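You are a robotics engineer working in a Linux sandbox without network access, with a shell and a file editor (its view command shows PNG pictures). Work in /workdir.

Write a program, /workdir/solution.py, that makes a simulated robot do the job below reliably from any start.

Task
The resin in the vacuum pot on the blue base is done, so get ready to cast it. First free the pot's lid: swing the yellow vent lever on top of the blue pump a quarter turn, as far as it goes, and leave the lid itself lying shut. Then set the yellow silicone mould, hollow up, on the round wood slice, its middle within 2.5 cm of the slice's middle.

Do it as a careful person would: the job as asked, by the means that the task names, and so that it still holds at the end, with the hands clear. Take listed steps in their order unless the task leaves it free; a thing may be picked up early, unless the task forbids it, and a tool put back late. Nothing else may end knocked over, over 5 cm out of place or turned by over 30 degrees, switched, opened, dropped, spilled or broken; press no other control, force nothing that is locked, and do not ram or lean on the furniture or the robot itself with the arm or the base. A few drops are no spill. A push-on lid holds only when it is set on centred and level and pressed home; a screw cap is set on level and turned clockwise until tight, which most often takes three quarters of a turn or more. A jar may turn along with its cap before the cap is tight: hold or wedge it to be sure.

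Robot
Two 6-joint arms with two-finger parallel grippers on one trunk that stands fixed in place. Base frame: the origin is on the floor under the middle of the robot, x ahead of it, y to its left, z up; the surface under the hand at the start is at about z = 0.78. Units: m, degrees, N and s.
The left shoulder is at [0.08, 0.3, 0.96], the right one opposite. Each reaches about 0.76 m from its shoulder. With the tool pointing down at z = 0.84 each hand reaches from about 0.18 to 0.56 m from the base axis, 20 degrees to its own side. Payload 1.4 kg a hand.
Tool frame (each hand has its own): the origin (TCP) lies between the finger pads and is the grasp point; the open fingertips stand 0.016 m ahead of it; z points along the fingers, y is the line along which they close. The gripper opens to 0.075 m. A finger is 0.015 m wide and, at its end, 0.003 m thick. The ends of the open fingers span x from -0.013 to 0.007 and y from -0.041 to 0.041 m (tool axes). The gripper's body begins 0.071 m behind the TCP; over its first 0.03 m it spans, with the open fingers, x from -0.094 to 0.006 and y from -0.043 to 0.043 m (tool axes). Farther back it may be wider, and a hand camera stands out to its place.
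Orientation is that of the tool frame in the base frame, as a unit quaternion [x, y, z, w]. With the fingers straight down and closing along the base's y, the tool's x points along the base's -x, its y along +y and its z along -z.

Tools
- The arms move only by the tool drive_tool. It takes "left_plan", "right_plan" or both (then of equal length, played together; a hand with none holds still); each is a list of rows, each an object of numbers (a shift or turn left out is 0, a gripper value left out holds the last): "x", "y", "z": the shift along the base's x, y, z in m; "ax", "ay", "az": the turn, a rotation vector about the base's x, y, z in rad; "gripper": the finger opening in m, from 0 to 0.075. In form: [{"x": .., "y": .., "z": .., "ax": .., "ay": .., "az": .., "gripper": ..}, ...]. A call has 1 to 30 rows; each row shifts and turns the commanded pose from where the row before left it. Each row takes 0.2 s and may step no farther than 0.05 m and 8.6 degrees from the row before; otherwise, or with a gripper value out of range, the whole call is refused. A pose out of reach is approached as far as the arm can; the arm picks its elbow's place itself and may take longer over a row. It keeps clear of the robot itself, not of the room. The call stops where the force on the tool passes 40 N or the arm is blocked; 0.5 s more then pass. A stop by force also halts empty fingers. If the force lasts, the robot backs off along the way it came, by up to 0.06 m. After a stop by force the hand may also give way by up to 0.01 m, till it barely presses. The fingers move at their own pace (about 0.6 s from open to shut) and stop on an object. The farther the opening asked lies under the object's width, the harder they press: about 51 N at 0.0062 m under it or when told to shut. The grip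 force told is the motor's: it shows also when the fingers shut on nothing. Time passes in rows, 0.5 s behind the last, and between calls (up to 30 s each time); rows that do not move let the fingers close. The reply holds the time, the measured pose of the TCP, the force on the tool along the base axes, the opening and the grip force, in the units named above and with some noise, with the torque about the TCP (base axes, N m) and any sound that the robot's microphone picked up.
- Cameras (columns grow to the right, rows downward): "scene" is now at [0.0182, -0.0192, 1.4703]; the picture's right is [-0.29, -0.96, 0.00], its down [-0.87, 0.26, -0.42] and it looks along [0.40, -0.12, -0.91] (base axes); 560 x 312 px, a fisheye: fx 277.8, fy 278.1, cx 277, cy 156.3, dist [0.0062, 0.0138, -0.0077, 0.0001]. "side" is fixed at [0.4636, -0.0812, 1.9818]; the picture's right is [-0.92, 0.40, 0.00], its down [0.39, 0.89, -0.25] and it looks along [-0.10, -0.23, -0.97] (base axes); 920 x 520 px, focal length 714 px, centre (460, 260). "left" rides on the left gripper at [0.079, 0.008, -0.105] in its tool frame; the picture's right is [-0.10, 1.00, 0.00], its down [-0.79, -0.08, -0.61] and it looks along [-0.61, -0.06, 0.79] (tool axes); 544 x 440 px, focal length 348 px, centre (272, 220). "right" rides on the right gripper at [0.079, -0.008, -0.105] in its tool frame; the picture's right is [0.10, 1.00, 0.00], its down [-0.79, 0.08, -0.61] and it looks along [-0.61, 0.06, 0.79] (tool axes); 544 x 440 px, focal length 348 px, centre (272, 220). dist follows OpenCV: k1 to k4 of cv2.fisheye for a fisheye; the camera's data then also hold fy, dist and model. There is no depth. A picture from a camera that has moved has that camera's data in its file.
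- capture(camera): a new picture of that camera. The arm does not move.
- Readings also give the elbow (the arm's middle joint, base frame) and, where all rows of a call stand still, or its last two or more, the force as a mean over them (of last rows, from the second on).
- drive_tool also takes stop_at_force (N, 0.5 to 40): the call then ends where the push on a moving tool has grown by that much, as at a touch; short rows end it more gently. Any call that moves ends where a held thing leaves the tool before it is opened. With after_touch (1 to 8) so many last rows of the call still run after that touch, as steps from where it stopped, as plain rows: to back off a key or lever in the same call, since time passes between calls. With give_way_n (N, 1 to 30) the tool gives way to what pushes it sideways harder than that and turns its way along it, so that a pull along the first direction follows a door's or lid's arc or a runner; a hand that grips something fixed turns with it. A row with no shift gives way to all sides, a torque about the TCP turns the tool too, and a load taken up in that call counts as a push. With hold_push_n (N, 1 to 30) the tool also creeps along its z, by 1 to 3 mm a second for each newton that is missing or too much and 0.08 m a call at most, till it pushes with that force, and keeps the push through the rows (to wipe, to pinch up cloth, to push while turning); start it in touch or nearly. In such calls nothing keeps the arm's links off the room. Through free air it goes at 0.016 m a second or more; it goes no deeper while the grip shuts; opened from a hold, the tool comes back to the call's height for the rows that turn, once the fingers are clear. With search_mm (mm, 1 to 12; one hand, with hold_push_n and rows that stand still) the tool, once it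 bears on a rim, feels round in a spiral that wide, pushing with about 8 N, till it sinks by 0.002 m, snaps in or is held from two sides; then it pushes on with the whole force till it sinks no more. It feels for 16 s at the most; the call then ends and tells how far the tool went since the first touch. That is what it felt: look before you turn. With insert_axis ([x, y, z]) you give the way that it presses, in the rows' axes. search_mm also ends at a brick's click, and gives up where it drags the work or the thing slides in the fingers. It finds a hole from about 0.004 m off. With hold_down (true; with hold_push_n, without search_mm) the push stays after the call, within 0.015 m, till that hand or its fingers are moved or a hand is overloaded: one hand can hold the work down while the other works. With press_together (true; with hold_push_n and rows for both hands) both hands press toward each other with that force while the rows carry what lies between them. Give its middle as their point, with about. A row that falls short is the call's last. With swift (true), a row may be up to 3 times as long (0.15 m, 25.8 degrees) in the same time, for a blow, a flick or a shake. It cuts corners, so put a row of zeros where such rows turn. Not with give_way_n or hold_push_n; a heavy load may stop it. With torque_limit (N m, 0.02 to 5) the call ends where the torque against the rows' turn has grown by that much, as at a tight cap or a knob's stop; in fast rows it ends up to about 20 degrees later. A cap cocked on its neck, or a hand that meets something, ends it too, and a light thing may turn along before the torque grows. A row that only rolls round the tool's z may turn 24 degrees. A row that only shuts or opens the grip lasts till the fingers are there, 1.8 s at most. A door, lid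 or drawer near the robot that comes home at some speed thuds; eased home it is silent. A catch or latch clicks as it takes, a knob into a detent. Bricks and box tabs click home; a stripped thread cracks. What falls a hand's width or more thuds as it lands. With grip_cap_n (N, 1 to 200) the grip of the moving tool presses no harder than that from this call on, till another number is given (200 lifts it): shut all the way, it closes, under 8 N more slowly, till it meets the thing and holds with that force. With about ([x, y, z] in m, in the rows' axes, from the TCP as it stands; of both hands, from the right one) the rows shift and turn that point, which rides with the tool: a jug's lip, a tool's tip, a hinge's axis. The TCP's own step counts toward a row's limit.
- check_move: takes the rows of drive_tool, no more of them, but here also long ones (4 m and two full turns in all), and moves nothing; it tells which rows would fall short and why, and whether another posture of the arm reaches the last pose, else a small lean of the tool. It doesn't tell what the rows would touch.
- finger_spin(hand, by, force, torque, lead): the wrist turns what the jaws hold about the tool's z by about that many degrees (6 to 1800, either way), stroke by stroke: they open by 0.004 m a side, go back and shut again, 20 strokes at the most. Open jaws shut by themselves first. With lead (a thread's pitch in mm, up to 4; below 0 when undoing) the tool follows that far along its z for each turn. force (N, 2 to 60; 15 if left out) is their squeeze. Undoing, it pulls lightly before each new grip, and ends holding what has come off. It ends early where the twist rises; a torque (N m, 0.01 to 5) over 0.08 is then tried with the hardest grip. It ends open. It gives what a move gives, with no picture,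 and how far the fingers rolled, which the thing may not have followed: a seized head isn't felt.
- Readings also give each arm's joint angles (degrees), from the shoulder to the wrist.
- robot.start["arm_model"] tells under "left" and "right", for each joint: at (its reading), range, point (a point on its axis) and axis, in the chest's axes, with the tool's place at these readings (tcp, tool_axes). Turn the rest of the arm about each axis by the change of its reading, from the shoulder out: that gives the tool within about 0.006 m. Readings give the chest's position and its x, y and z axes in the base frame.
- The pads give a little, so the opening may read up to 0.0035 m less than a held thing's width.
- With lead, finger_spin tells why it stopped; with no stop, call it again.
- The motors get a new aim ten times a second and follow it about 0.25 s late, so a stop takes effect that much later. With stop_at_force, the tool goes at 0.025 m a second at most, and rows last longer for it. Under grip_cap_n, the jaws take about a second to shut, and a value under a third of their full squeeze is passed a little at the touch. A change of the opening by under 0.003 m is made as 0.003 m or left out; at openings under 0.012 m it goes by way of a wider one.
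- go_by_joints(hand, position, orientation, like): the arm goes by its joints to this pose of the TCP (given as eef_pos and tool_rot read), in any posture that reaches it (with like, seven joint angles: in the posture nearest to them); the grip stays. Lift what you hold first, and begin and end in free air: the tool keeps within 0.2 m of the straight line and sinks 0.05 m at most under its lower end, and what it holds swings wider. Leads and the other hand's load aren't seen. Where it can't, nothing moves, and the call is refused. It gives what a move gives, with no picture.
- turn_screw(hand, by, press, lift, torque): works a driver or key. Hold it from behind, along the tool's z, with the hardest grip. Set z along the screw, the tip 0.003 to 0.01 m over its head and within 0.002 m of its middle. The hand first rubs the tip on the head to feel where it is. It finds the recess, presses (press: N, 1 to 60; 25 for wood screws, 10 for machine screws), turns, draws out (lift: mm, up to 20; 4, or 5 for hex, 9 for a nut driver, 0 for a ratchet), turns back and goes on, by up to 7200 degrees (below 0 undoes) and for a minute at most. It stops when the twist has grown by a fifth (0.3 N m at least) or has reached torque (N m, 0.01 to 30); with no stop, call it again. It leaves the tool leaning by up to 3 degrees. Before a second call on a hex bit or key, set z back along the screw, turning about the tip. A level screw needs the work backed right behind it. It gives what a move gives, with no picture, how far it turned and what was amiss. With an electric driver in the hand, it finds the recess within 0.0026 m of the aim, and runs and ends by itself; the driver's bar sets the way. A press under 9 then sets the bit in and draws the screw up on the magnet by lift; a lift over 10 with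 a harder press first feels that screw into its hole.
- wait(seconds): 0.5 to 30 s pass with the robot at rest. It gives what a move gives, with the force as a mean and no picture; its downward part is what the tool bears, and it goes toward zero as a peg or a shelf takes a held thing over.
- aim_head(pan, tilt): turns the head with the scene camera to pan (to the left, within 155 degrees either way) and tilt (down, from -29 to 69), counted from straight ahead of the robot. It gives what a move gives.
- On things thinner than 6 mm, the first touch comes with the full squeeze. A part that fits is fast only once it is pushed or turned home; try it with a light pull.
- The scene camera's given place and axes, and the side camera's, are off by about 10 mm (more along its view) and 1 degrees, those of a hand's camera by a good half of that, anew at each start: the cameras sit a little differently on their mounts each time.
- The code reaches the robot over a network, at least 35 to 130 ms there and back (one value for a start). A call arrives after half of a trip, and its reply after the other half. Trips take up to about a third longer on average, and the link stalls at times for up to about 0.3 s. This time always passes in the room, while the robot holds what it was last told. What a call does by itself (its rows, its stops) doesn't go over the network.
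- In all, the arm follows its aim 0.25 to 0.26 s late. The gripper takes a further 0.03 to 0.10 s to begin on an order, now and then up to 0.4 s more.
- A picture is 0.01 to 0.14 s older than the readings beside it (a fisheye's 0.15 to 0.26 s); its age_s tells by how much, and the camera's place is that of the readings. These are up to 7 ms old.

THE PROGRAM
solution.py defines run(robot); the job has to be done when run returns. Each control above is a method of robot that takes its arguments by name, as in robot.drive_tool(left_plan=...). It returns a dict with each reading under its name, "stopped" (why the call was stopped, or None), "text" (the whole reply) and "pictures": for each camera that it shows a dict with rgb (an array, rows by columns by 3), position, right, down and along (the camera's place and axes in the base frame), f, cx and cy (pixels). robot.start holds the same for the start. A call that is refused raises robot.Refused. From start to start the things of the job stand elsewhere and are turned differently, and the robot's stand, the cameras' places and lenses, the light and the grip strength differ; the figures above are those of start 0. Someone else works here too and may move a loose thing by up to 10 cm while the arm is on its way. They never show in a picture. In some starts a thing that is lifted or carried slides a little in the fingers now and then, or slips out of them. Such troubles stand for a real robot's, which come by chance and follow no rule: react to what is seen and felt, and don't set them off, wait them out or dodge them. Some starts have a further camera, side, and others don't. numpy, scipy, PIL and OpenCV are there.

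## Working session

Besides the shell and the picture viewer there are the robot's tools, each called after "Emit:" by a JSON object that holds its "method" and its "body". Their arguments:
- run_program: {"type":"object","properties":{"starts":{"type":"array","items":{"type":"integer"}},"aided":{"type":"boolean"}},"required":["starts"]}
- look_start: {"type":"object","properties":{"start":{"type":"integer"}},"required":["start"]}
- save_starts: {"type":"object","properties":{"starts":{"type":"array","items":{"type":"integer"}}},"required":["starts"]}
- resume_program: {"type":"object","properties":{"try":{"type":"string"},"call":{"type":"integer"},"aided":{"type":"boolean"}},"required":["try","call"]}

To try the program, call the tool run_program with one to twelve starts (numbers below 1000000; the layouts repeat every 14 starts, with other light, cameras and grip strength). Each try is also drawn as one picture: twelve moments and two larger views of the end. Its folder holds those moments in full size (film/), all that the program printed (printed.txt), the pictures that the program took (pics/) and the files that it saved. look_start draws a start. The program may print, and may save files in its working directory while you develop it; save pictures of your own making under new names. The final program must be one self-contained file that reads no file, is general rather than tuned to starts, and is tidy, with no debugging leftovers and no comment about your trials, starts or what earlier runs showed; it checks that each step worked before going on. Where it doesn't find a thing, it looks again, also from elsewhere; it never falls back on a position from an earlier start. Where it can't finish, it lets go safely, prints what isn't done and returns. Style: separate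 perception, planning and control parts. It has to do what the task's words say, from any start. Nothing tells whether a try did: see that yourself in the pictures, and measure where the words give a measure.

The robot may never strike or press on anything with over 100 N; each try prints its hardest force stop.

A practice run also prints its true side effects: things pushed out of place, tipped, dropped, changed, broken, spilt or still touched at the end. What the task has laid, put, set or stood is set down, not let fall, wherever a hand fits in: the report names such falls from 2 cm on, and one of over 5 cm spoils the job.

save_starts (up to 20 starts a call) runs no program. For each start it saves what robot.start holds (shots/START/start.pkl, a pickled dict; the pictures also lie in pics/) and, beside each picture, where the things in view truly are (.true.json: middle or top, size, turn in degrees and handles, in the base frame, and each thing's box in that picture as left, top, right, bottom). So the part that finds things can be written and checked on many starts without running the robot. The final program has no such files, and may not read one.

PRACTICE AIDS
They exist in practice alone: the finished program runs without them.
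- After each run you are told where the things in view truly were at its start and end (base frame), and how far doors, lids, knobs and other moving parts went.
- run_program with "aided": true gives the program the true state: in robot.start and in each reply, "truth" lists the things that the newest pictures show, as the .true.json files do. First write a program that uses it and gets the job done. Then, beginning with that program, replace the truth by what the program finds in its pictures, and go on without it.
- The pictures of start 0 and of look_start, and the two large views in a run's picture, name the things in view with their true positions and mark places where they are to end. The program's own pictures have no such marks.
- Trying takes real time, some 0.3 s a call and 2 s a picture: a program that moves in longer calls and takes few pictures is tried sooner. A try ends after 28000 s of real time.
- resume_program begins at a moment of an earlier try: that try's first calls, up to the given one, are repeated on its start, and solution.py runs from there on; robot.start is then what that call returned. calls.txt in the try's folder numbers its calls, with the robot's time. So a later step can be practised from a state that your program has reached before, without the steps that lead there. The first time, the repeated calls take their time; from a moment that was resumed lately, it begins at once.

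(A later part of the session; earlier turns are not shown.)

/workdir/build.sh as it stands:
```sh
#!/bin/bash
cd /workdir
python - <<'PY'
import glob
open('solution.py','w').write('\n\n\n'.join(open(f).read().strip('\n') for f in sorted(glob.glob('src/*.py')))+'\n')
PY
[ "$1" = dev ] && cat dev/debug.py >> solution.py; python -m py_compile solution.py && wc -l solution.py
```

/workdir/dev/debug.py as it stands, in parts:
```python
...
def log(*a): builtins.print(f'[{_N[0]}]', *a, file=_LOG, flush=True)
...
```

```bash
cd /workdir && cat src/12_pump.py src/13_things.py src/20_arm.py
```

```text
def glancing(points, eye):
    """Which points lie on the body's front or top where the eye sees that too flatly to show its colour."""
    sight = unit(eye - points)
    front = (points[:, 0] < BODY_BOX[0][0] + 0.008) & (-0.2 < sight[:, 0]) & (sight[:, 0] < 0.04)
    top = (points[:, 2] > BODY_BOX[1][2] - 0.008) & (-0.04 < sight[:, 2]) & (sight[:, 2] < 0.2)
    return front | top


def pump_contours(picture, place, angle, spacing):
    """The outlines of the pump's body, gauge and lever that the camera can see.

    `place(x)` is the pump's pose in the camera and `angle(x)` the lever's opening.
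    """
    def place_lever(x):
        return place(x) @ lever_frame(angle(x))

    def contours(x):
        eye = place(x).inverse().p
        body = Contour("body", place, *silhouette(picture, place(x), BODY, spacing), picture.blue, 0.12)
        body = body.only((body.points[:, 2] > BODY_BOX[0][2] + 0.012) & ~behind_box(body.points, eye, POT_BOX)
                         & ~glancing(body.points, eye))
        gauge = Contour("gauge", place, *silhouette(picture, place(x), GAUGE, spacing), -picture.blue, 0.12)
        face = eye + (gauge.points - eye) * ((BODY_BOX[0][0] - eye[0]) / (gauge.points[:, :1] - eye[0]))
        gauge = gauge.only((eye[0] < -0.07) & (np.abs(face[:, 1]) < 0.05) & (face[:, 2] < 0.148) & ~glancing(face, eye))
        lever = Contour("lever", place_lever, *silhouette(picture, place_lever(x), LEVER, spacing / 2),
                        picture.yellow + 0.5 * picture.light * (eye[2] > LEVER_Z + 0.03), 0.2)
        lever = lever.only(~behind_box(lever_frame(angle(x))(lever.points), eye, BODY_BOX))
        return [body, gauge, lever]
    return contours


def yellow_spots(picture, size, count):
    """The pixels where patches about this many pixels wide stand out most in yellow."""
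    yellow = np.maximum(picture.yellow, np.percentile(picture.yellow, 25))
    spots = cv2.GaussianBlur(yellow, (0, 0), size / 3) - cv2.GaussianBlur(yellow, (0, 0), size * 1.5)
    return [np.array(index[::-1], float) for index in peaks(spots, 0.08, int(size * 2), count)]


def fit_pump_close(picture, tip, guess, angles, slack):
    """The pump's pose and the lever's angle from a hand camera, or None.

    `guess` is the pump's expected pose, good to about `slack` near the point `tip`;
    `angles` are the lever's likely angles.
    """
    view = picture.pose.inverse()

    def place(x):
        spin = turn(x[3:6])
        return view @ Pose(tip + spin @ (guess.p - tip) + x[:3], spin @ guess.R)

    contours = pump_contours(picture, place, lambda x: x[6], 6)
    angle_known = len(angles) == 1
    spread = [slack] * 3 + [min(slack * 250, 5)] * 3 + [2 if angle_known else 15]
    fits = []
    for angle in angles:
        prior = np.r_[np.zeros(6), angle]
        middle = (view @ guess @ lever_frame(angle))(LEVER.mean(axis=0))
        distance = np.linalg.norm(middle)
        spots = yellow_spots(picture, 0.014 * picture.focal[0] / distance, 3)
        shifts = [picture.pose.R @ (picture.ray(pixel) * distance - middle) for pixel in spots]
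        for shift in [np.zeros(3)] + [s for s in shifts if 0.004 < np.linalg.norm(s) < 4 * slack]:
            fits.append(fit_contours(picture, contours, np.r_[shift, 0, 0, 0, angle], prior, spread,
                                     (24, 16, 12, 8, 5, 4, 3)))
    best = max(fits, key=lambda fit: sum(fit.matched.values()))
    lever_seen = best.share("lever") > 0.45
    body_points = best.matched.get("body", 0) + best.matched.get("gauge", 0)
    if angle_known:
        trusted = lever_seen or body_points >= 60
    else:
        trusted = lever_seen and body_points >= 15
    return (picture.pose @ place(best.x), np.clip(best.x[6], 0, LEVER_TRAVEL)) if trusted else None

def find_pump(picture, angle):
    """The pump's pose on the table from a distant picture, or None; its lever stands near `angle`.

    Each yellow spot is tried as the lever, with the blue body and plinth turned around it.
    """
    view = picture.pose.inverse()
    middle = lever_frame(angle)(LEVER.mean(axis=0))
    blue = np.clip(picture.blue - np.median(picture.blue), 0, 0.6)

    def score(pose):
        body, plinth, pot = (picture.mask((view @ pose)(cloud)) for cloud in (BODY, PLINTH, POT))
        painted = body | plinth & ~pot
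        around = (cv2.dilate((painted | pot).astype(np.uint8), np.ones((9, 9), np.uint8)) > 0) & ~painted
        return blue[painted].sum() / (painted.sum() + 200) - blue[around].sum() / (around.sum() + 1)

    guesses = []
    for pixel in yellow_spots(picture, 0.014 * picture.focal[0], 20):
        ray = picture.pose.R @ picture.ray(pixel)
        spot = picture.pose.p + ray * (TABLE_Z + LEVER_Z - picture.pose.p[2]) / min(ray[2], -1e-3)
        if np.linalg.norm(spot[:2]) < 1.2:
            guesses += [Pose(spot - about_z(yaw) @ middle, about_z(yaw)) for yaw in range(0, 360, 8)]

    found = []
    for guess in sorted(guesses, key=score, reverse=True)[:6]:
        def place(x, guess=guess):
            """Shift and turn on the table, with the camera's own error in height and tilt."""
            tilt = Pose(np.zeros(3), turn(view.R @ [x[5], x[6], 0]))
            return tilt @ view @ level_pose(*(guess.p + x[:3]), guess.yaw + x[3])

        fit = fit_contours(picture, pump_contours(picture, place, lambda x: angle + x[4], 3), np.zeros(7),
                           np.zeros(7), [0.05, 0.05, 0.01, 15, 8, 1.0, 1.0], (8, 6, 5, 4, 3, 3, 3))
        whole = picture.shows(picture.project(place(fit.x)(BODY))).all()
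        if whole and min(fit.share("body"), fit.share("lever")) > 0.55 and score(picture.pose @ place(fit.x)) > 0.05:
            found.append((sum(fit.matched.values()),
                          level_pose(*(guess.p[:2] + fit.x[:2]), TABLE_Z, guess.yaw + fit.x[3])))
    return max(found, key=lambda item: item[0])[1] if found else None


class TopView:
    """A picture redrawn as seen from above, on a level square around a spot."""
    STEP, PAD = 0.0025, 30

    def __init__(self, picture, middle, half):
        steps = np.arange(-half, half, self.STEP)
        self.points = middle + np.dstack([*np.meshgrid(steps, steps), np.zeros((len(steps),) * 2)])
        seen = picture.pose.inverse()(self.points)
        self.pixels = picture.project(seen)
        covered = sample(picture.hidden.astype(np.float32), self.pixels) > 0
        self.valid = picture.shows(self.pixels, 1) & (seen[..., 2] > 0.02) & ~covered

    def match(self, cue, outline, inside, outside):
        """For each spot, how clearly the cue drops across an outline laid there (up to 1)."""
        image = np.where(self.valid, cv2.GaussianBlur(sample(cue, self.pixels), (0, 0), 0.6), np.nan)
        padded = np.pad(image, self.PAD, constant_values=np.nan)

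        def at(offset):
            u, v = self.PAD + np.round(offset / self.STEP).astype(int)
            return padded[v:v + len(image), u:u + len(image)]

        drops = np.array([at(point - inside * out) - np.fmin.reduce([at(point + step * out) for step in outside])
                          for point, out in zip(outline, unit(outline))])
        seen = np.sum(np.isfinite(drops), axis=0)
        possible = 0.85 * np.maximum(seen, len(outline) / 3) + 0.15 * len(outline)
        return np.nansum(np.clip(drops / 0.4, -1, 1), axis=0) / possible


def fit_outline(picture, guess, shape, cue, least, lean=0.0):
    """The pose of a thing near `guess`, level to within `lean`, and the share of its outline that matches."""
    start = picture.pose.inverse() @ guess
    scale = picture.focal[0] / np.linalg.norm(start.p)
    tilt = max(picture.doubt, lean)

    def place(x):
        return start @ Pose(x[:3], turn([x[3], x[4], 0]) @ about_z(x[5]))

    def contours(x):
        return [Contour("outline", place, *silhouette(picture, place(x), shape, max(2.0, 0.003 * scale)), cue, least)]

    reaches = [max(3, int(scale * reach)) for reach in (0.01, 0.007, 0.005, 0.004, 0.003)]
    fit = fit_contours(picture, contours, np.zeros(6), np.zeros(6), [0.02, 0.02, 0.012, tilt, tilt, 15],
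                       reaches, max(1.5, 0.0016 * scale))
    return picture.pose @ place(fit.x), fit.share("outline")


def shades(picture, cue, pose, outline, z):
    """A cue's values along a level outline in a thing's frame; NaN where that is not in view."""
    pixels = picture.project((picture.pose.inverse() @ pose)(np.c_[outline, np.full(len(outline), z)]))[None]
    seen = picture.shows(pixels, 1) & (sample(picture.hidden.astype(np.float32), pixels) == 0)
    return np.where(seen, sample(cue, pixels), np.nan)


def middling(values):
    """The median of the values that are known."""
    return np.nanmedian(values) if np.isfinite(values).any() else np.nan


def fit_mould(picture, guess):
    """The best fit of the mould near a guess, and its share matched.

    From close by it may be seen to lean, but a level fit is preferred.
    """
    close = np.linalg.norm(guess.p - picture.pose.p) < 0.35
    fits = []
    for lean, along, twist in itertools.product((0, 15) if close else (0,), (0, -0.008, 0.008), (0, -15, 15)):
        pose, share = fit_outline(picture, guess @ level_pose(along, 0, 0, twist), MOULD, picture.yellow, 0.15, lean)
        fits.append((pose, share - lean / 100))
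        if share > 0.9:
            break
    return max(fits, key=lambda fit: fit[1])


def find_mould(picture, near, half):
    """The mould's pose, or None, searching a square of half-width `half` around `near`."""
    top = TopView(picture, near + UP * MOULD_HEIGHT / 2, half)
    yaws = np.arange(0, 180, 15)
    match = np.array([top.match(picture.yellow, (SQUARISH[::3] * MOULD_HALF) @ about_z(yaw)[:2, :2].T, 0.006, [0.007])
                      for yaw in yaws])
    for row, column in peaks(match.max(axis=0), 0.6, 10, 4):
        guess = level_pose(*top.points[row, column, :2], near[2], yaws[np.argmax(match[:, row, column])])
        pose, share = fit_mould(picture, guess)
        if share > 0.7 and middling(shades(picture, picture.yellow, pose, RIM, MOULD_HEIGHT)) > 0.45:
            return pose
    return None


def find_slice(picture, near, half, mould):
    """The slice's pose, or None, searching a square of half-width `half` around `near`.

    It is a light wooden disc with a dark heart and dark bark; the mould may cover part of it.
    """
    picture = picture.without(picture.mask((picture.pose.inverse() @ mould)(MOULD * [1.03, 1.03, 1])))
    top = TopView(picture, near + UP * SLICE_HEIGHT, half)
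    match = top.match(picture.light, ROUND[::2] * FACE_RADIUS, 0.007, [-0.001, 0.002, 0.005, 0.008])
    neutral = np.percentile(picture.blue, 90)
    for row, column in peaks(match, 0.35, 10, 8):
        guess = level_pose(*top.points[row, column, :2], near[2], 0)
        pose, share = fit_outline(picture, guess, FACE, picture.light, 0.12)

        def ring(cue, radius, pose=pose):
            return middling(shades(picture, cue, pose, ROUND * radius, SLICE_HEIGHT))

        wooden = ring(picture.blue, 0.038) < neutral - 0.25 and abs(
            ring(picture.yellow, 0.038) - ring(picture.yellow, 0.07)) < 0.2
        pale_heart = ring(picture.light, 0.033) - ring(picture.light, 0.006) < 0.12
        if share > 0.85 and wooden and not pale_heart:
            return pose
    return None


def shows_hollow(picture, mould):
    """Whether the mould's upper side has a hollow, which is darker along its walls than the rim."""
    rim, hollow = (shades(picture, picture.light, mould, outline, MOULD_HEIGHT) for outline in (RIM, HOLLOW))
    return middling(rim - hollow) > 0.03


def upright(pose, about):
    """A pose seen through a slightly tilted camera, turned level about a point of the hand."""
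    tilt = turn(np.degrees(np.cross(pose.R[:, 2], UP)))
    return level_pose(*(about + tilt @ (pose.p - about)), azimuth(tilt @ pose.R[:, 0]))


def level_mould(pose, about):
    """Like `upright`, but a mould that leans more than a camera can is turned level about its own middle."""
    leans = pose.R[2, 2] < np.cos(np.radians(11))
    return upright(pose, pose(MOULD_HEIGHT / 2 * UP) if leans else about)


def resting(picture, pose, z):
    """A pose seen from afar, slid along the line of sight to the height at which it must lie."""
    eye = picture.pose.p
    return level_pose(*(eye + (pose.p - eye) * (z - eye[2]) / (pose.p[2] - eye[2])), pose.yaw)


def find_both(picture):
    """The mould's and the slice's poses from one distant picture, or None."""
    mould = find_mould(picture, *WORK_AREA)
    disc = mould and find_slice(picture, *WORK_AREA, mould)
    if disc is None:
        return None
    disc, raised = resting(picture, disc, TABLE_Z), resting(picture, mould, TABLE_Z + SLICE_HEIGHT)
    return (raised if lies_on(raised, disc) else resting(picture, mould, TABLE_Z)), disc

# ---------------------------------------------------------------------------
# Planning
# ---------------------------------------------------------------------------

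class ArmModel:
    """Closed-form kinematics of one arm: base yaw, three pitch joints, wrist yaw, roll."""
    MOVING = [0, 1, 3, 4, 5, 6]
    LEAST_SLACK = 0.004

    def __init__(self, start, side):
        model, chest = start["arm_model"][side], chest_frame(start)
        points, axes = chest(model["point"]), np.array(model["axis"]) @ chest.R.T
        tool = chest @ Pose(np.array(model["tcp"]), np.array(model["tool_axes"]).T)
        wrist = points[5] + axes[5] * np.dot(points[6] - points[5], axes[5])
        self.base = np.r_[points[0, :2], points[1, 2]]
        self.offset, self.upper, self.fore, self.link = np.linalg.norm(
            np.diff([self.base, points[1], points[3], points[4], wrist], axis=0), axis=1)
        self.wrist = tool.inverse()(wrist)
        angles, own_axes, _ = self._geometry(tool)
        self.sign = np.sign(np.sum(own_axes * axes[self.MOVING], axis=1))
        self.zero = np.array(model["at"])[self.MOVING] - self.sign * angles
        self.range = np.array(model["range"])[self.MOVING]

    def _geometry(self, tool):
        """The joints' angles and axes for a tool pose, and the line from the shoulder to the last pitch joint."""
        wrist, (x, y, z) = tool(self.wrist), tool.R.T
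        out = unit((wrist - self.base) * [1, 1, 0])
        side = np.array([-out[1], out[0], 0])
        ahead = unit(z - side * (z @ side))
        normal = out * -ahead[2] + UP * (ahead @ out)
        span = wrist - self.link * ahead - self.base - self.offset * out
        cosine = (span @ span - self.upper ** 2 - self.fore ** 2) / (2 * self.upper * self.fore)
        bend = np.arccos(np.clip(cosine, -1, 1))
        dip = (np.arctan2(-span[2], span @ out)
               - np.arctan2(self.fore * np.sin(bend), self.upper + self.fore * np.cos(bend)))
        angles = [np.arctan2(out[1], out[0]), dip, bend, np.arctan2(-ahead[2], ahead @ out) - dip - bend,
                  np.arcsin(np.clip(z @ side, -1, 1)), np.arctan2(normal @ y, -normal @ x)]
        return np.degrees(angles), np.array([UP, side, side, side, normal, z]), span

    def solve(self, tool):
        """The joint angles for a tool pose, the reach to spare and the least angle left to a joint's end."""
        angles, _, span = self._geometry(tool)
        joints = wrap(self.zero + self.sign * angles)
        margin = np.min(np.minimum(joints - self.range[:, 0], self.range[:, 1] - joints))
        return joints, self.upper + self.fore - np.linalg.norm(span), margin

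    def within_reach(self, aim):
        """The same aim, drawn toward the shoulder as far as is needed to keep the elbow slightly bent."""
        span = self._geometry(aim.pose)[2]
        return aim.shifted(-unit(span) * max(np.linalg.norm(span) + self.LEAST_SLACK - self.upper - self.fore, 0))
```

```bash
cd /workdir && ./build.sh && cp solution.py dev/final_v2.py && md5sum solution.py && grep -c "log(" solution.py; awk 'length > 120' solution.py | wc -l
```

```text
1394 solution.py
a928a154148130bc15c5487a89414193  solution.py
1
0
```

Emit:
{"method": "run_program", "body": {"starts": [1015,1016,1017,1018,1019,1020,1021]}}

```text
start 1015: the program ran to its end; ended at 117 s after 95 calls; force stops 0; side effects: none; picture: runs/030_start1015/film.png
truly, at the start (base frame, m): vent valve middle [0.569, -0.562, 0.959], turned to 0.0 degrees (shut 0.0, open 90.0); yellow silicone mould middle [0.255, -0.141, 0.788], turned -124.0 degrees; large wood slice face top [0.42, -0.194, 0.794], turned -50.0 degrees; rusty nail middle [0.157, -0.695, 0.785], turned -118.0 degrees; kitchen scale tare button middle [0.245, -0.553, 0.799], slid to -0.0 (shut 0.0, open 0.002); rusty nail middle [0.202, -0.742, 0.785], turned -90.0 degrees; big rusty nail middle [0.088, -0.698, 0.786], turned -142.0 degrees; dry piece of bark middle [0.172, -0.792, 0.786], turned -135.0 degrees; kitchen scale middle [0.345, -0.571, 0.789], turned -133.0 degrees; compass middle [0.08, -0.764, 0.79], turned -118.0 degrees; big rusty nail middle [0.039, -0.717, 0.786], turned 79.0 degrees; wooden stirring stick middle [0.344, -0.879, 0.784], turned -49.0 degrees; foam brush middle [0.06, -0.915, 0.79], turned -166.0 degrees; wooden stirring stick middle [0.331, -0.892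, 0.784], turned -44.0 degrees; wooden stirring stick middle [0.317, -0.906, 0.784], turned -39.0 degrees; resin-wet nail middle [-0.042, -0.848, 0.792], turned -135.0 degrees
truly, at the end (base frame, m): vent valve middle [0.569, -0.538, 0.959], turned to 90.0 degrees (shut 0.0, open 90.0); yellow silicone mould middle [0.418, -0.192, 0.802], turned -174.0 degrees; large wood slice face top [0.42, -0.194, 0.794], turned -50.0 degrees; kitchen scale tare button middle [0.245, -0.553, 0.799], slid to -0.0 (shut 0.0, open 0.002); rusty nail middle [0.157, -0.695, 0.785], turned -118.0 degrees; big rusty nail middle [0.088, -0.698, 0.786], turned -142.0 degrees; kitchen scale middle [0.345, -0.571, 0.789], turned -133.0 degrees; rusty nail middle [0.202, -0.742, 0.785], turned -90.0 degrees; rusty nail middle [0.066, -0.723, 0.785], turned -11.0 degrees; big rusty nail middle [0.039, -0.717, 0.786], turned 79.0 degrees; rusty nail middle [0.07, -0.754, 0.785], turned -162.0 degrees; compass needle middle [0.078, -0.763, 0.792], turned to 0.0 degrees (shut 0.0, open 360.0); compass middle [0.08, -0.764, 0.79], turned -118.0 degrees; dry piece of bark middle [0.172, -0.792, 0.786], turned -135.0 degrees; work lamp arm middle [0.297, -0.882, 1.198], turned to 0.0 degrees (shut 0.0, open -75.0); resin-wet nail middle [-0.042, -0.848, 0.792], turned -135.0 degrees
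truly, parts that move: vent valve turns from 0 (shut) to 90 (open) degrees: 0 at the start, 0 to 90 on the way, 90 at the end; kitchen scale tare button slides from 0 (shut) to 2 (open) mm: -0 at the start, -0 to -0 on the way, -0 at the end; vacuum pump switch turns from -14 (shut) to 14 (open) degrees: -14 at the start, -14 to -14 on the way, -14 at the end; degasser lid turns from 0 (shut) to 100 (open) degrees: -0 at the start, -0 to -0 on the way, -0 at the end; work lamp arm turns from 0 (shut) to -75 (open) degrees: 0 at the start, 0 to 0 on the way, 0 at the end; work lamp switch turns from -14 (shut) to 14 (open) degrees: 14 at the start, 14 to 14 on the way, 14 at the end; vacuum gauge needle turns from 0 (shut) to 275 (open) degrees: -0 at the start, -0 to -0 on the way, -0 at the end; compass needle turns from 0 (shut) to 360 (open) degrees: 0 at the start, 0 to 0 on the way, 0 at the end
Done: the pot is vented and the mould lies on the slice.

start 1016: the program ran to its end; ended at 106 s after 83 calls; force stops 0; side effects: none; picture: runs/030_start1016/film.png
truly, at the start (base frame, m): vent valve middle [0.75, 0.005, 0.959], turned to 0.0 degrees (shut 0.0, open 90.0); yellow silicone mould middle [0.362, 0.184, 0.788], turned -111.0 degrees; large wood slice face top [0.548, 0.14, 0.794], turned -140.0 degrees; big rusty nail middle [0.506, -0.432, 0.786], turned -97.0 degrees; rusty nail middle [0.553, -0.38, 0.785], turned -73.0 degrees; rusty nail middle [0.508, -0.465, 0.785], turned 34.0 degrees; big rusty nail middle [0.484, -0.479, 0.786], turned 124.0 degrees; rough wood slice middle [0.548, 0.14, 0.787], turned -90.0 degrees; rusty nail middle [0.532, -0.484, 0.785], turned -117.0 degrees; rusty nail middle [0.618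, -0.383, 0.785], turned -45.0 degrees; compass needle middle [0.544, -0.485, 0.792], turned to 0.0 degrees (shut 0.0, open 360.0); compass middle [0.546, -0.484, 0.79], turned -73.0 degrees; kitchen scale tare button middle [0.629, -0.218, 0.799], slid to -0.0 (shut 0.0, open 0.002); dry piece of bark middle [0.631, -0.438, 0.786], turned -90.0 degrees; kitchen scale middle [0.713, -0.16, 0.789], turned -88.0 degrees; foam brush middle [0.639, -0.604, 0.79], turned -121.0 degrees
truly, at the end (base frame, m): vent valve middle [0.733, 0.022, 0.959], turned to 90.0 degrees (shut 0.0, open 90.0); yellow silicone mould middle [0.541, 0.146, 0.802], turned -111.0 degrees; large wood slice face top [0.548, 0.14, 0.794], turned -140.0 degrees; big rusty nail middle [0.506, -0.432, 0.786], turned -97.0 degrees; rusty nail middle [0.553, -0.38, 0.785], turned -73.0 degrees; big rusty nail middle [0.484, -0.479, 0.786], turned 124.0 degrees; rusty nail middle [0.508, -0.465, 0.785], turned 34.0 degrees; rough wood slice middle [0.548, 0.14, 0.787], turned -90.0 degrees; rusty nail middle [0.532, -0.484, 0.785], turned -117.0 degrees; compass needle middle [0.544, -0.485, 0.792], turned to 0.0 degrees (shut 0.0, open 360.0); compass middle [0.546, -0.484, 0.79], turned -73.0 degrees; rusty nail middle [0.618, -0.383, 0.785], turned -45.0 degrees; kitchen scale tare button middle [0.629, -0.218, 0.799], slid to -0.0 (shut 0.0, open 0.002); dry piece of bark middle [0.631, -0.438, 0.786], turned -90.0 degrees; resin-coated bark middle [0.536, -0.632, 0.787], turned -90.0 degrees
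truly, parts that move: vent valve turns from 0 (shut) to 90 (open) degrees: 0 at the start, 0 to 90 on the way, 90 at the end; compass needle turns from 0 (shut) to 360 (open) degrees: 0 at the start, 0 to 0 on the way, 0 at the end; kitchen scale tare button slides from 0 (shut) to 2 (open) mm: -0 at the start, -0 to -0 on the way, -0 at the end; vacuum pump switch turns from -14 (shut) to 14 (open) degrees: -14 at the start, -14 to -14 on the way, -14 at the end; degasser lid turns from 0 (shut) to 100 (open) degrees: -0 at the start, -0 to -0 on the way, -0 at the end; work lamp arm turns from 0 (shut) to -75 (open) degrees: 0 at the start, 0 to 0 on the way, 0 at the end; vacuum gauge needle turns from 0 (shut) to 275 (open) degrees: -0 at the start, -0 to -0 on the way, -0 at the end; work lamp switch turns from -14 (shut) to 14 (open) degrees: 14 at the start, 14 to 14 on the way, 14 at the end
Done: the pot is vented and the mould lies on the slice.

start 1017: the program ran to its end; ended at 115 s after 88 calls; force stops 0; side effects: none; picture: runs/030_start1017/film.png
truly, at the start (base frame, m): vent valve middle [0.534, -0.527, 0.959], turned to 0.0 degrees (shut 0.0, open 90.0); yellow silicone mould middle [0.288, 0.034, 0.788], turned 133.0 degrees; large wood slice face top [0.4, -0.156, 0.794], turned -8.0 degrees; rusty nail middle [0.122, -0.659, 0.785], turned -118.0 degrees; rusty nail middle [0.166, -0.707, 0.785], turned -90.0 degrees; kitchen scale tare button middle [0.198, -0.506, 0.799], slid to -0.0 (shut 0.0, open 0.002); dry piece of bark middle [0.137, -0.756, 0.786], turned -135.0 degrees; kitchen scale middle [0.298, -0.525, 0.789], turned -133.0 degrees; compass middle [0.044, -0.729, 0.79], turned -118.0 degrees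; big rusty nail middle [0.003, -0.681, 0.786], turned 79.0 degrees; wooden stirring stick middle [0.309, -0.844, 0.784], turned -49.0 degrees; wooden stirring stick middle [0.296, -0.857, 0.784], turned -44.0 degrees; wooden stirring stick middle [0.282, -0.87, 0.784], turned -39.0 degrees; foam brush middle [0.025, -0.879, 0.79], turned -166.0 degrees; dry piece of bark middle [0.223, -0.93, 0.787], turned -121.0 degrees; resin-coated bark middle [-0.068, -0.825, 0.787], turned -135.0 degrees
truly, at the end (base frame, m): vent valve middle [0.534, -0.503, 0.959], turned to 90.0 degrees (shut 0.0, open 90.0); yellow silicone mould middle [0.401, -0.159, 0.802], turned -147.0 degrees; large wood slice face top [0.4, -0.156, 0.794], turned -8.0 degrees; kitchen scale tare button middle [0.198, -0.506, 0.799], slid to -0.0 (shut 0.0, open 0.002); rusty nail middle [0.122, -0.659, 0.785], turned -118.0 degrees; kitchen scale middle [0.298, -0.525, 0.789], turned -133.0 degrees; rusty nail middle [0.166, -0.707, 0.785], turned -90.0 degrees; rusty nail middle [0.031, -0.688, 0.785], turned -11.0 degrees; dry piece of bark middle [0.137, -0.756, 0.786], turned -135.0 degrees; compass needle middle [0.042, -0.728, 0.792], turned to 0.0 degrees (shut 0.0, open 360.0); compass middle [0.044, -0.729, 0.79], turned -118.0 degrees; big rusty nail middle [0.003, -0.681, 0.786], turned 79.0 degrees; rusty nail middle [0.034, -0.719, 0.785], turned -162.0 degrees; work lamp arm middle [0.262, -0.847, 1.198], turned to 0.0 degrees (shut 0.0, open -75.0); wooden stirring stick middle [0.309, -0.844, 0.784], turned -49.0 degrees; wooden stirring stick middle [0.296, -0.857, 0.784], turned -44.0 degrees
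truly, parts that move: vent valve turns from 0 (shut) to 90 (open) degrees: 0 at the start, 0 to 90 on the way, 90 at the end; kitchen scale tare button slides from 0 (shut) to 2 (open) mm: -0 at the start, -0 to -0 on the way, -0 at the end; degasser lid turns from 0 (shut) to 100 (open) degrees: -0 at the start, -0 to -0 on the way, -0 at the end; work lamp arm turns from 0 (shut) to -75 (open) degrees: 0 at the start, 0 to 0 on the way, 0 at the end; work lamp switch turns from -14 (shut) to 14 (open) degrees: 14 at the start, 14 to 14 on the way, 14 at the end; vacuum gauge needle turns from 0 (shut) to 275 (open) degrees: -0 at the start, -0 to -0 on the way, -0 at the end; compass needle turns from 0 (shut) to 360 (open) degrees: 0 at the start, 0 to 0 on the way, 0 at the end
Done: the pot is vented and the mould lies on the slice.

start 1018: the program ran to its end; ended at 113 s after 85 calls; force stops 0; side effects: none; picture: runs/030_start1018/film.png
truly, at the start (base frame, m): vent valve middle [0.75, 0.055, 0.959], turned to 0.0 degrees (shut 0.0, open 90.0); yellow silicone mould middle [0.231, 0.275, 0.788], turned -137.0 degrees; large wood slice face top [0.394, 0.23, 0.794], turned -148.0 degrees; rough wood slice middle [0.394, 0.23, 0.787], turned -98.0 degrees; big rusty nail middle [0.506, -0.382, 0.786], turned -97.0 degrees; big rusty nail middle [0.484, -0.429, 0.786], turned 124.0 degrees; rusty nail middle [0.553, -0.33, 0.785], turned -73.0 degrees; rusty nail middle [0.508, -0.415, 0.785], turned 34.0 degrees; rusty nail middle [0.618, -0.333, 0.785], turned -45.0 degrees; kitchen scale tare button middle [0.441, -0.073, 0.799], slid to -0.0 (shut 0.0, open 0.002); dry piece of bark middle [0.631, -0.388, 0.786],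 turned -90.0 degrees; kitchen scale middle [0.525, -0.015, 0.789], turned -88.0 degrees; resin-coated bark middle [0.536, -0.582, 0.787], turned -90.0 degrees; foam brush middle [0.639, -0.554, 0.79], turned -121.0 degrees; vacuum pump switch middle [0.685, 0.072, 0.838], turned to -14.0 degrees (shut -14.0, open 14.0); wooden stirring stick middle [0.546, -0.667, 0.784], turned -102.0 degrees
truly, at the end (base frame, m): vent valve middle [0.733, 0.072, 0.959], turned to 90.0 degrees (shut 0.0, open 90.0); yellow silicone mould middle [0.402, 0.23, 0.802], turned 165.0 degrees; large wood slice face top [0.398, 0.229, 0.794], turned -146.0 degrees; rough wood slice middle [0.398, 0.229, 0.787], turned -96.0 degrees; big rusty nail middle [0.506, -0.382, 0.786], turned -97.0 degrees; big rusty nail middle [0.484, -0.429, 0.786], turned 124.0 degrees; rusty nail middle [0.508, -0.415, 0.785], turned 34.0 degrees; rusty nail middle [0.553, -0.33, 0.785], turned -73.0 degrees; rusty nail middle [0.532, -0.434, 0.785], turned -117.0 degrees; kitchen scale tare button middle [0.441, -0.073, 0.799], slid to -0.0 (shut 0.0, open 0.002); compass needle middle [0.544, -0.435, 0.792], turned to 0.0 degrees (shut 0.0, open 360.0); compass middle [0.546, -0.434, 0.79], turned -73.0 degrees; rusty nail middle [0.618, -0.333, 0.785], turned -45.0 degrees; dry piece of bark middle [0.631, -0.388, 0.786], turned -90.0 degrees; resin-wet nail middle [0.52, -0.579, 0.792], turned -90.0 degrees; resin-wet nail middle [0.515, -0.581, 0.792], turned 91.0 degrees
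truly, parts that move: vent valve turns from 0 (shut) to 90 (open) degrees: 0 at the start, 0 to 90 on the way, 90 at the end; kitchen scale tare button slides from 0 (shut) to 2 (open) mm: -0 at the start, -0 to -0 on the way, -0 at the end; vacuum pump switch turns from -14 (shut) to 14 (open) degrees: -14 at the start, -14 to -14 on the way, -14 at the end; degasser lid turns from 0 (shut) to 100 (open) degrees: -0 at the start, -0 to -0 on the way, -0 at the end; work lamp arm turns from 0 (shut) to -75 (open) degrees: 0 at the start, 0 to 0 on the way, 0 at the end; vacuum gauge needle turns from 0 (shut) to 275 (open) degrees: -0 at the start, -0 to -0 on the way, -0 at the end; work lamp switch turns from -14 (shut) to 14 (open) degrees: 14 at the start, 14 to 14 on the way, 14 at the end; compass needle turns from 0 (shut) to 360 (open) degrees: 0 at the start, 0 to 0 on the way, 0 at the end
Done: the pot is vented and the mould lies on the slice.

start 1019: the program ran to its end; ended at 105 s after 81 calls; force stops 0; side effects: none; picture: runs/030_start1019/film.png
truly, at the start (base frame, m): vent valve middle [0.534, -0.598, 0.959], turned to 0.0 degrees (shut 0.0, open 90.0); yellow silicone mould middle [0.235, -0.183, 0.788], turned 152.0 degrees; large wood slice face top [0.359, -0.261, 0.794], turned -130.0 degrees; kitchen scale tare button middle [0.196, -0.575, 0.799], slid to -0.0 (shut 0.0, open 0.002); kitchen scale middle [0.296, -0.593, 0.789], turned -133.0 degrees; rusty nail middle [0.122, -0.73, 0.785], turned -118.0 degrees; rusty nail middle [0.166, -0.778, 0.785], turned -90.0 degrees; big rusty nail middle [0.052, -0.733, 0.786], turned -142.0 degrees; dry piece of bark middle [0.137, -0.827, 0.786], turned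 -135.0 degrees; rusty nail middle [0.031, -0.759, 0.785], turned -11.0 degrees; compass middle [0.044, -0.799, 0.79], turned -118.0 degrees; big rusty nail middle [0.003, -0.752, 0.786], turned 79.0 degrees; wooden stirring stick middle [0.309, -0.914, 0.784], turned -49.0 degrees; vacuum pump switch middle [0.5, -0.54, 0.838], turned to -14.0 degrees (shut -14.0, open 14.0); wooden stirring stick middle [0.296, -0.928, 0.784], turned -44.0 degrees; wooden stirring stick middle [0.282, -0.941, 0.784], turned -39.0 degrees
truly, at the end (base frame, m): vent valve middle [0.534, -0.573, 0.959], turned to 90.0 degrees (shut 0.0, open 90.0); yellow silicone mould middle [0.359, -0.262, 0.802], turned -177.0 degrees; large wood slice face top [0.359, -0.261, 0.794], turned -130.0 degrees; kitchen scale tare button middle [0.196, -0.575, 0.799], slid to -0.0 (shut 0.0, open 0.002); kitchen scale middle [0.296, -0.593, 0.789], turned -133.0 degrees; rusty nail middle [0.122, -0.73, 0.785], turned -118.0 degrees; big rusty nail middle [0.052, -0.733, 0.786], turned -142.0 degrees; rusty nail middle [0.166, -0.778, 0.785], turned -90.0 degrees; rusty nail middle [0.031, -0.759, 0.785], turned -11.0 degrees; big rusty nail middle [0.003, -0.752, 0.786], turned 79.0 degrees; rusty nail middle [0.034, -0.789, 0.785], turned -162.0 degrees; compass needle middle [0.042, -0.798, 0.792], turned to 0.0 degrees (shut 0.0, open 360.0); compass middle [0.044, -0.799, 0.79], turned -118.0 degrees; dry piece of bark middle [0.137, -0.827, 0.786], turned -135.0 degrees; vacuum pump switch middle [0.5, -0.54, 0.838], turned to -14.0 degrees (shut -14.0, open 14.0); work lamp arm middle [0.262, -0.917, 1.198], turned to 0.0 degrees (shut 0.0, open -75.0)
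truly, parts that move: vent valve turns from 0 (shut) to 90 (open) degrees: 0 at the start, 0 to 90 on the way, 90 at the end; kitchen scale tare button slides from 0 (shut) to 2 (open) mm: -0 at the start, -0 to -0 on the way, -0 at the end; vacuum pump switch turns from -14 (shut) to 14 (open) degrees: -14 at the start, -14 to -14 on the way, -14 at the end; degasser lid turns from 0 (shut) to 100 (open) degrees: -0 at the start, -0 to -0 on the way, -0 at the end; work lamp arm turns from 0 (shut) to -75 (open) degrees: 0 at the start, 0 to 0 on the way, 0 at the end; work lamp switch turns from -14 (shut) to 14 (open) degrees: 14 at the start, 14 to 14 on the way, 14 at the end; compass needle turns from 0 (shut) to 360 (open) degrees: 0 at the start, 0 to 0 on the way, 0 at the end
Done: the pot is vented and the mould lies on the slice.

start 1020: the program ran to its end; ended at 164 s after 135 calls; force stops 0; side effects: none; picture: runs/030_start1020/film.png
truly, at the start (base frame, m): vent valve middle [0.75, 0.055, 0.959], turned to 0.0 degrees (shut 0.0, open 90.0); yellow silicone mould middle [0.302, 0.163, 0.788], turned 162.0 degrees; large wood slice face top [0.415, 0.19, 0.794], turned -140.0 degrees; rough wood slice middle [0.415, 0.19, 0.787], turned -90.0 degrees; big rusty nail middle [0.506, -0.382, 0.786], turned -97.0 degrees; kitchen scale tare button middle [0.496, -0.168, 0.799], slid to -0.0 (shut 0.0, open 0.002); rusty nail middle [0.553, -0.33, 0.785], turned -73.0 degrees; big rusty nail middle [0.484, -0.429, 0.786], turned 124.0 degrees; rusty nail middle [0.508, -0.415, 0.785], turned 34.0 degrees; rusty nail middle [0.532, -0.434, 0.785], turned -117.0 degrees; compass middle [0.546, -0.434, 0.79], turned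 -73.0 degrees; rusty nail middle [0.618, -0.333, 0.785], turned -45.0 degrees; dry piece of bark middle [0.631, -0.388, 0.786], turned -90.0 degrees; kitchen scale middle [0.58, -0.11, 0.789], turned -88.0 degrees; resin-coated bark middle [0.536, -0.582, 0.787], turned -90.0 degrees; foam brush middle [0.639, -0.554, 0.79], turned -121.0 degrees
truly, at the end (base frame, m): vent valve middle [0.733, 0.072, 0.959], turned to 90.0 degrees (shut 0.0, open 90.0); yellow silicone mould middle [0.415, 0.188, 0.802], turned 132.0 degrees; large wood slice face top [0.415, 0.19, 0.794], turned -140.0 degrees; big rusty nail middle [0.506, -0.382, 0.786], turned -97.0 degrees; kitchen scale tare button middle [0.496, -0.168, 0.799], slid to -0.0 (shut 0.0, open 0.002); rusty nail middle [0.553, -0.33, 0.785], turned -73.0 degrees; big rusty nail middle [0.484, -0.429, 0.786], turned 124.0 degrees; rusty nail middle [0.508, -0.415, 0.785], turned 34.0 degrees; rusty nail middle [0.532, -0.434, 0.785], turned -117.0 degrees; rusty nail middle [0.618, -0.333, 0.785], turned -45.0 degrees; rough wood slice middle [0.415, 0.19, 0.787], turned -90.0 degrees; dry piece of bark middle [0.631, -0.388, 0.786], turned -90.0 degrees; kitchen scale middle [0.58, -0.11, 0.789], turned -88.0 degrees; resin-coated bark middle [0.536, -0.582, 0.787], turned -90.0 degrees; foam brush middle [0.639, -0.554, 0.79], turned -121.0 degrees; wooden stirring stick middle [0.546, -0.667, 0.784], turned -102.0 degrees
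truly, parts that move: vent valve turns from 0 (shut) to 90 (open) degrees: 0 at the start, 0 to 90 on the way, 90 at the end; kitchen scale tare button slides from 0 (shut) to 2 (open) mm: -0 at the start, -0 to -0 on the way, -0 at the end; vacuum pump switch turns from -14 (shut) to 14 (open) degrees: -14 at the start, -14 to -14 on the way, -14 at the end; degasser lid turns from 0 (shut) to 100 (open) degrees: -0 at the start, -0 to -0 on the way, -0 at the end; vacuum gauge needle turns from 0 (shut) to 275 (open) degrees: -0 at the start, -0 to -0 on the way, -0 at the end
Done: the pot is vented and the mould lies on the slice.

start 1021: the program ran to its end; ended at 107 s after 90 calls; force stops 0; side effects: none; picture: runs/030_start1021/film.png
truly, at the start (base frame, m): vent valve middle [0.605, -0.527, 0.959], turned to 0.0 degrees (shut 0.0, open 90.0); yellow silicone mould middle [0.475, -0.044, 0.788], turned 99.0 degrees; large wood slice face top [0.356, -0.121, 0.794], turned 108.0 degrees; rusty nail middle [0.193, -0.659, 0.785], turned -118.0 degrees; big rusty nail middle [0.123, -0.663, 0.786], turned -142.0 degrees; rusty nail middle [0.237, -0.707, 0.785], turned -90.0 degrees; compass middle [0.115, -0.729, 0.79], turned -118.0 degrees; kitchen scale tare button middle [0.252, -0.49, 0.799], slid to -0.0 (shut 0.0, open 0.002); dry piece of bark middle [0.207, -0.756, 0.786], turned -135.0 degrees; kitchen scale middle [0.353, -0.508, 0.789], turned -133.0 degrees; foam brush middle [0.096, -0.879, 0.79], turned -166.0 degrees; resin-coated bark middle [0.003, -0.825, 0.787], turned -135.0 degrees; wooden stirring stick middle [0.38, -0.844, 0.784], turned -49.0 degrees; wooden stirring stick middle [0.366, -0.857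, 0.784], turned -44.0 degrees; wooden stirring stick middle [0.353, -0.87, 0.784], turned -39.0 degrees; small piece of bark middle [0.237, -0.979, 0.787], turned -155.0 degrees
truly, at the end (base frame, m): vent valve middle [0.605, -0.503, 0.959], turned to 90.0 degrees (shut 0.0, open 90.0); yellow silicone mould middle [0.357, -0.12, 0.802], turned 99.0 degrees; large wood slice face top [0.356, -0.121, 0.794], turned 108.0 degrees; kitchen scale tare button middle [0.252, -0.49, 0.799], slid to -0.0 (shut 0.0, open 0.002); rusty nail middle [0.193, -0.659, 0.785], turned -118.0 degrees; big rusty nail middle [0.123, -0.663, 0.786], turned -142.0 degrees; rusty nail middle [0.102, -0.688, 0.785], turned -11.0 degrees; big rusty nail middle [0.074, -0.681, 0.786], turned 79.0 degrees; rusty nail middle [0.237, -0.707, 0.785], turned -90.0 degrees; compass needle middle [0.113, -0.728, 0.792], turned to 0.0 degrees (shut 0.0, open 360.0); rusty nail middle [0.105, -0.719, 0.785], turned -162.0 degrees; compass middle [0.115, -0.729, 0.79], turned -118.0 degrees; kitchen scale middle [0.353, -0.508, 0.789], turned -133.0 degrees; dry piece of bark middle [0.207, -0.756, 0.786], turned -135.0 degrees; resin-wet nail middle [-0.006, -0.812, 0.792], turned -135.0 degrees; resin-wet nail middle [-0.011, -0.811, 0.792], turned 46.0 degrees
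truly, parts that move: vent valve turns from 0 (shut) to 90 (open) degrees: 0 at the start, 0 to 90 on the way, 90 at the end; kitchen scale tare button slides from 0 (shut) to 2 (open) mm: -0 at the start, -0 to -0 on the way, -0 at the end; vacuum pump switch turns from -14 (shut) to 14 (open) degrees: -14 at the start, -14 to -14 on the way, -14 at the end; degasser lid turns from 0 (shut) to 100 (open) degrees: -0 at the start, -0 to -0 on the way, -0 at the end; work lamp arm turns from 0 (shut) to -75 (open) degrees: 0 at the start, 0 to 0 on the way, 0 at the end; work lamp switch turns from -14 (shut) to 14 (open) degrees: 14 at the start, 14 to 14 on the way, 14 at the end; vacuum gauge needle turns from 0 (shut) to 275 (open) degrees: -0 at the start, -0 to -0 on the way, -0 at the end; compass needle turns from 0 (shut) to 360 (open) degrees: 0 at the start, 0 to 0 on the way, 0 at the end
Done: the pot is vented and the mould lies on the slice.
```

View /workdir/runs/030_start1020/film.png

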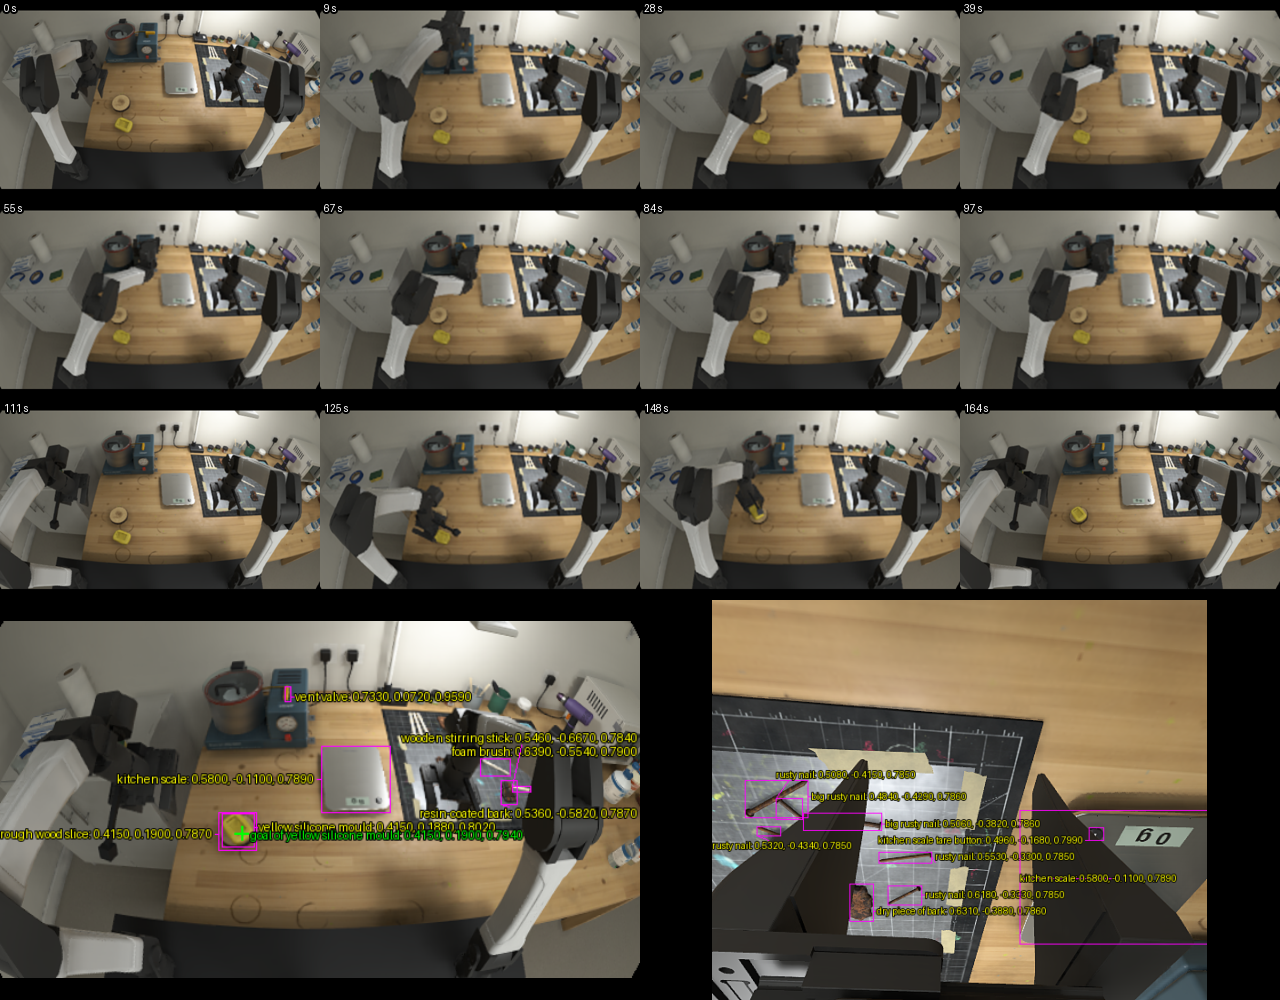

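```bash
cd /workdir && grep -n "log(" solution.py; grep -v drive_tool runs/030_start1020/calls.txt | grep -v wait | tr '\n' ';'; echo; ls runs/030_start1020/pics/*.png | xargs -n1 basename | tr '\n' ' '
```

```text
191:        red, green, blue = np.log(np.moveaxis(self.rgb, 2, 0) + 10)
1 1.2 s aim_head;3 2.4 s capture;6 10.1 s capture;9 17.5 s capture;14 22.2 s capture;22 29.8 s capture;52 61.5 s capture;55 68.6 s capture;60 73.1 s capture;64 77.2 s capture;89 104.3 s capture;91 109.9 s aim_head;93 111.1 s capture;96 119.2 s capture;100 123.1 s capture;109 130.0 s capture;113 134.4 s capture;121 146.5 s capture;127 151.1 s capture;134 159.2 s capture;
000_left.png 000_right.png 000_scene.png 000_side.png 003_scene.png 007_left.png 011_left.png 017_left.png 026_left.png 062_left.png 066_left.png 072_left.png 076_left.png 106_left.png 111_scene.png 115_left.png 119_left.png 129_left.png 134_left.png 143_left.png 150_left.png 158_left.png 
```

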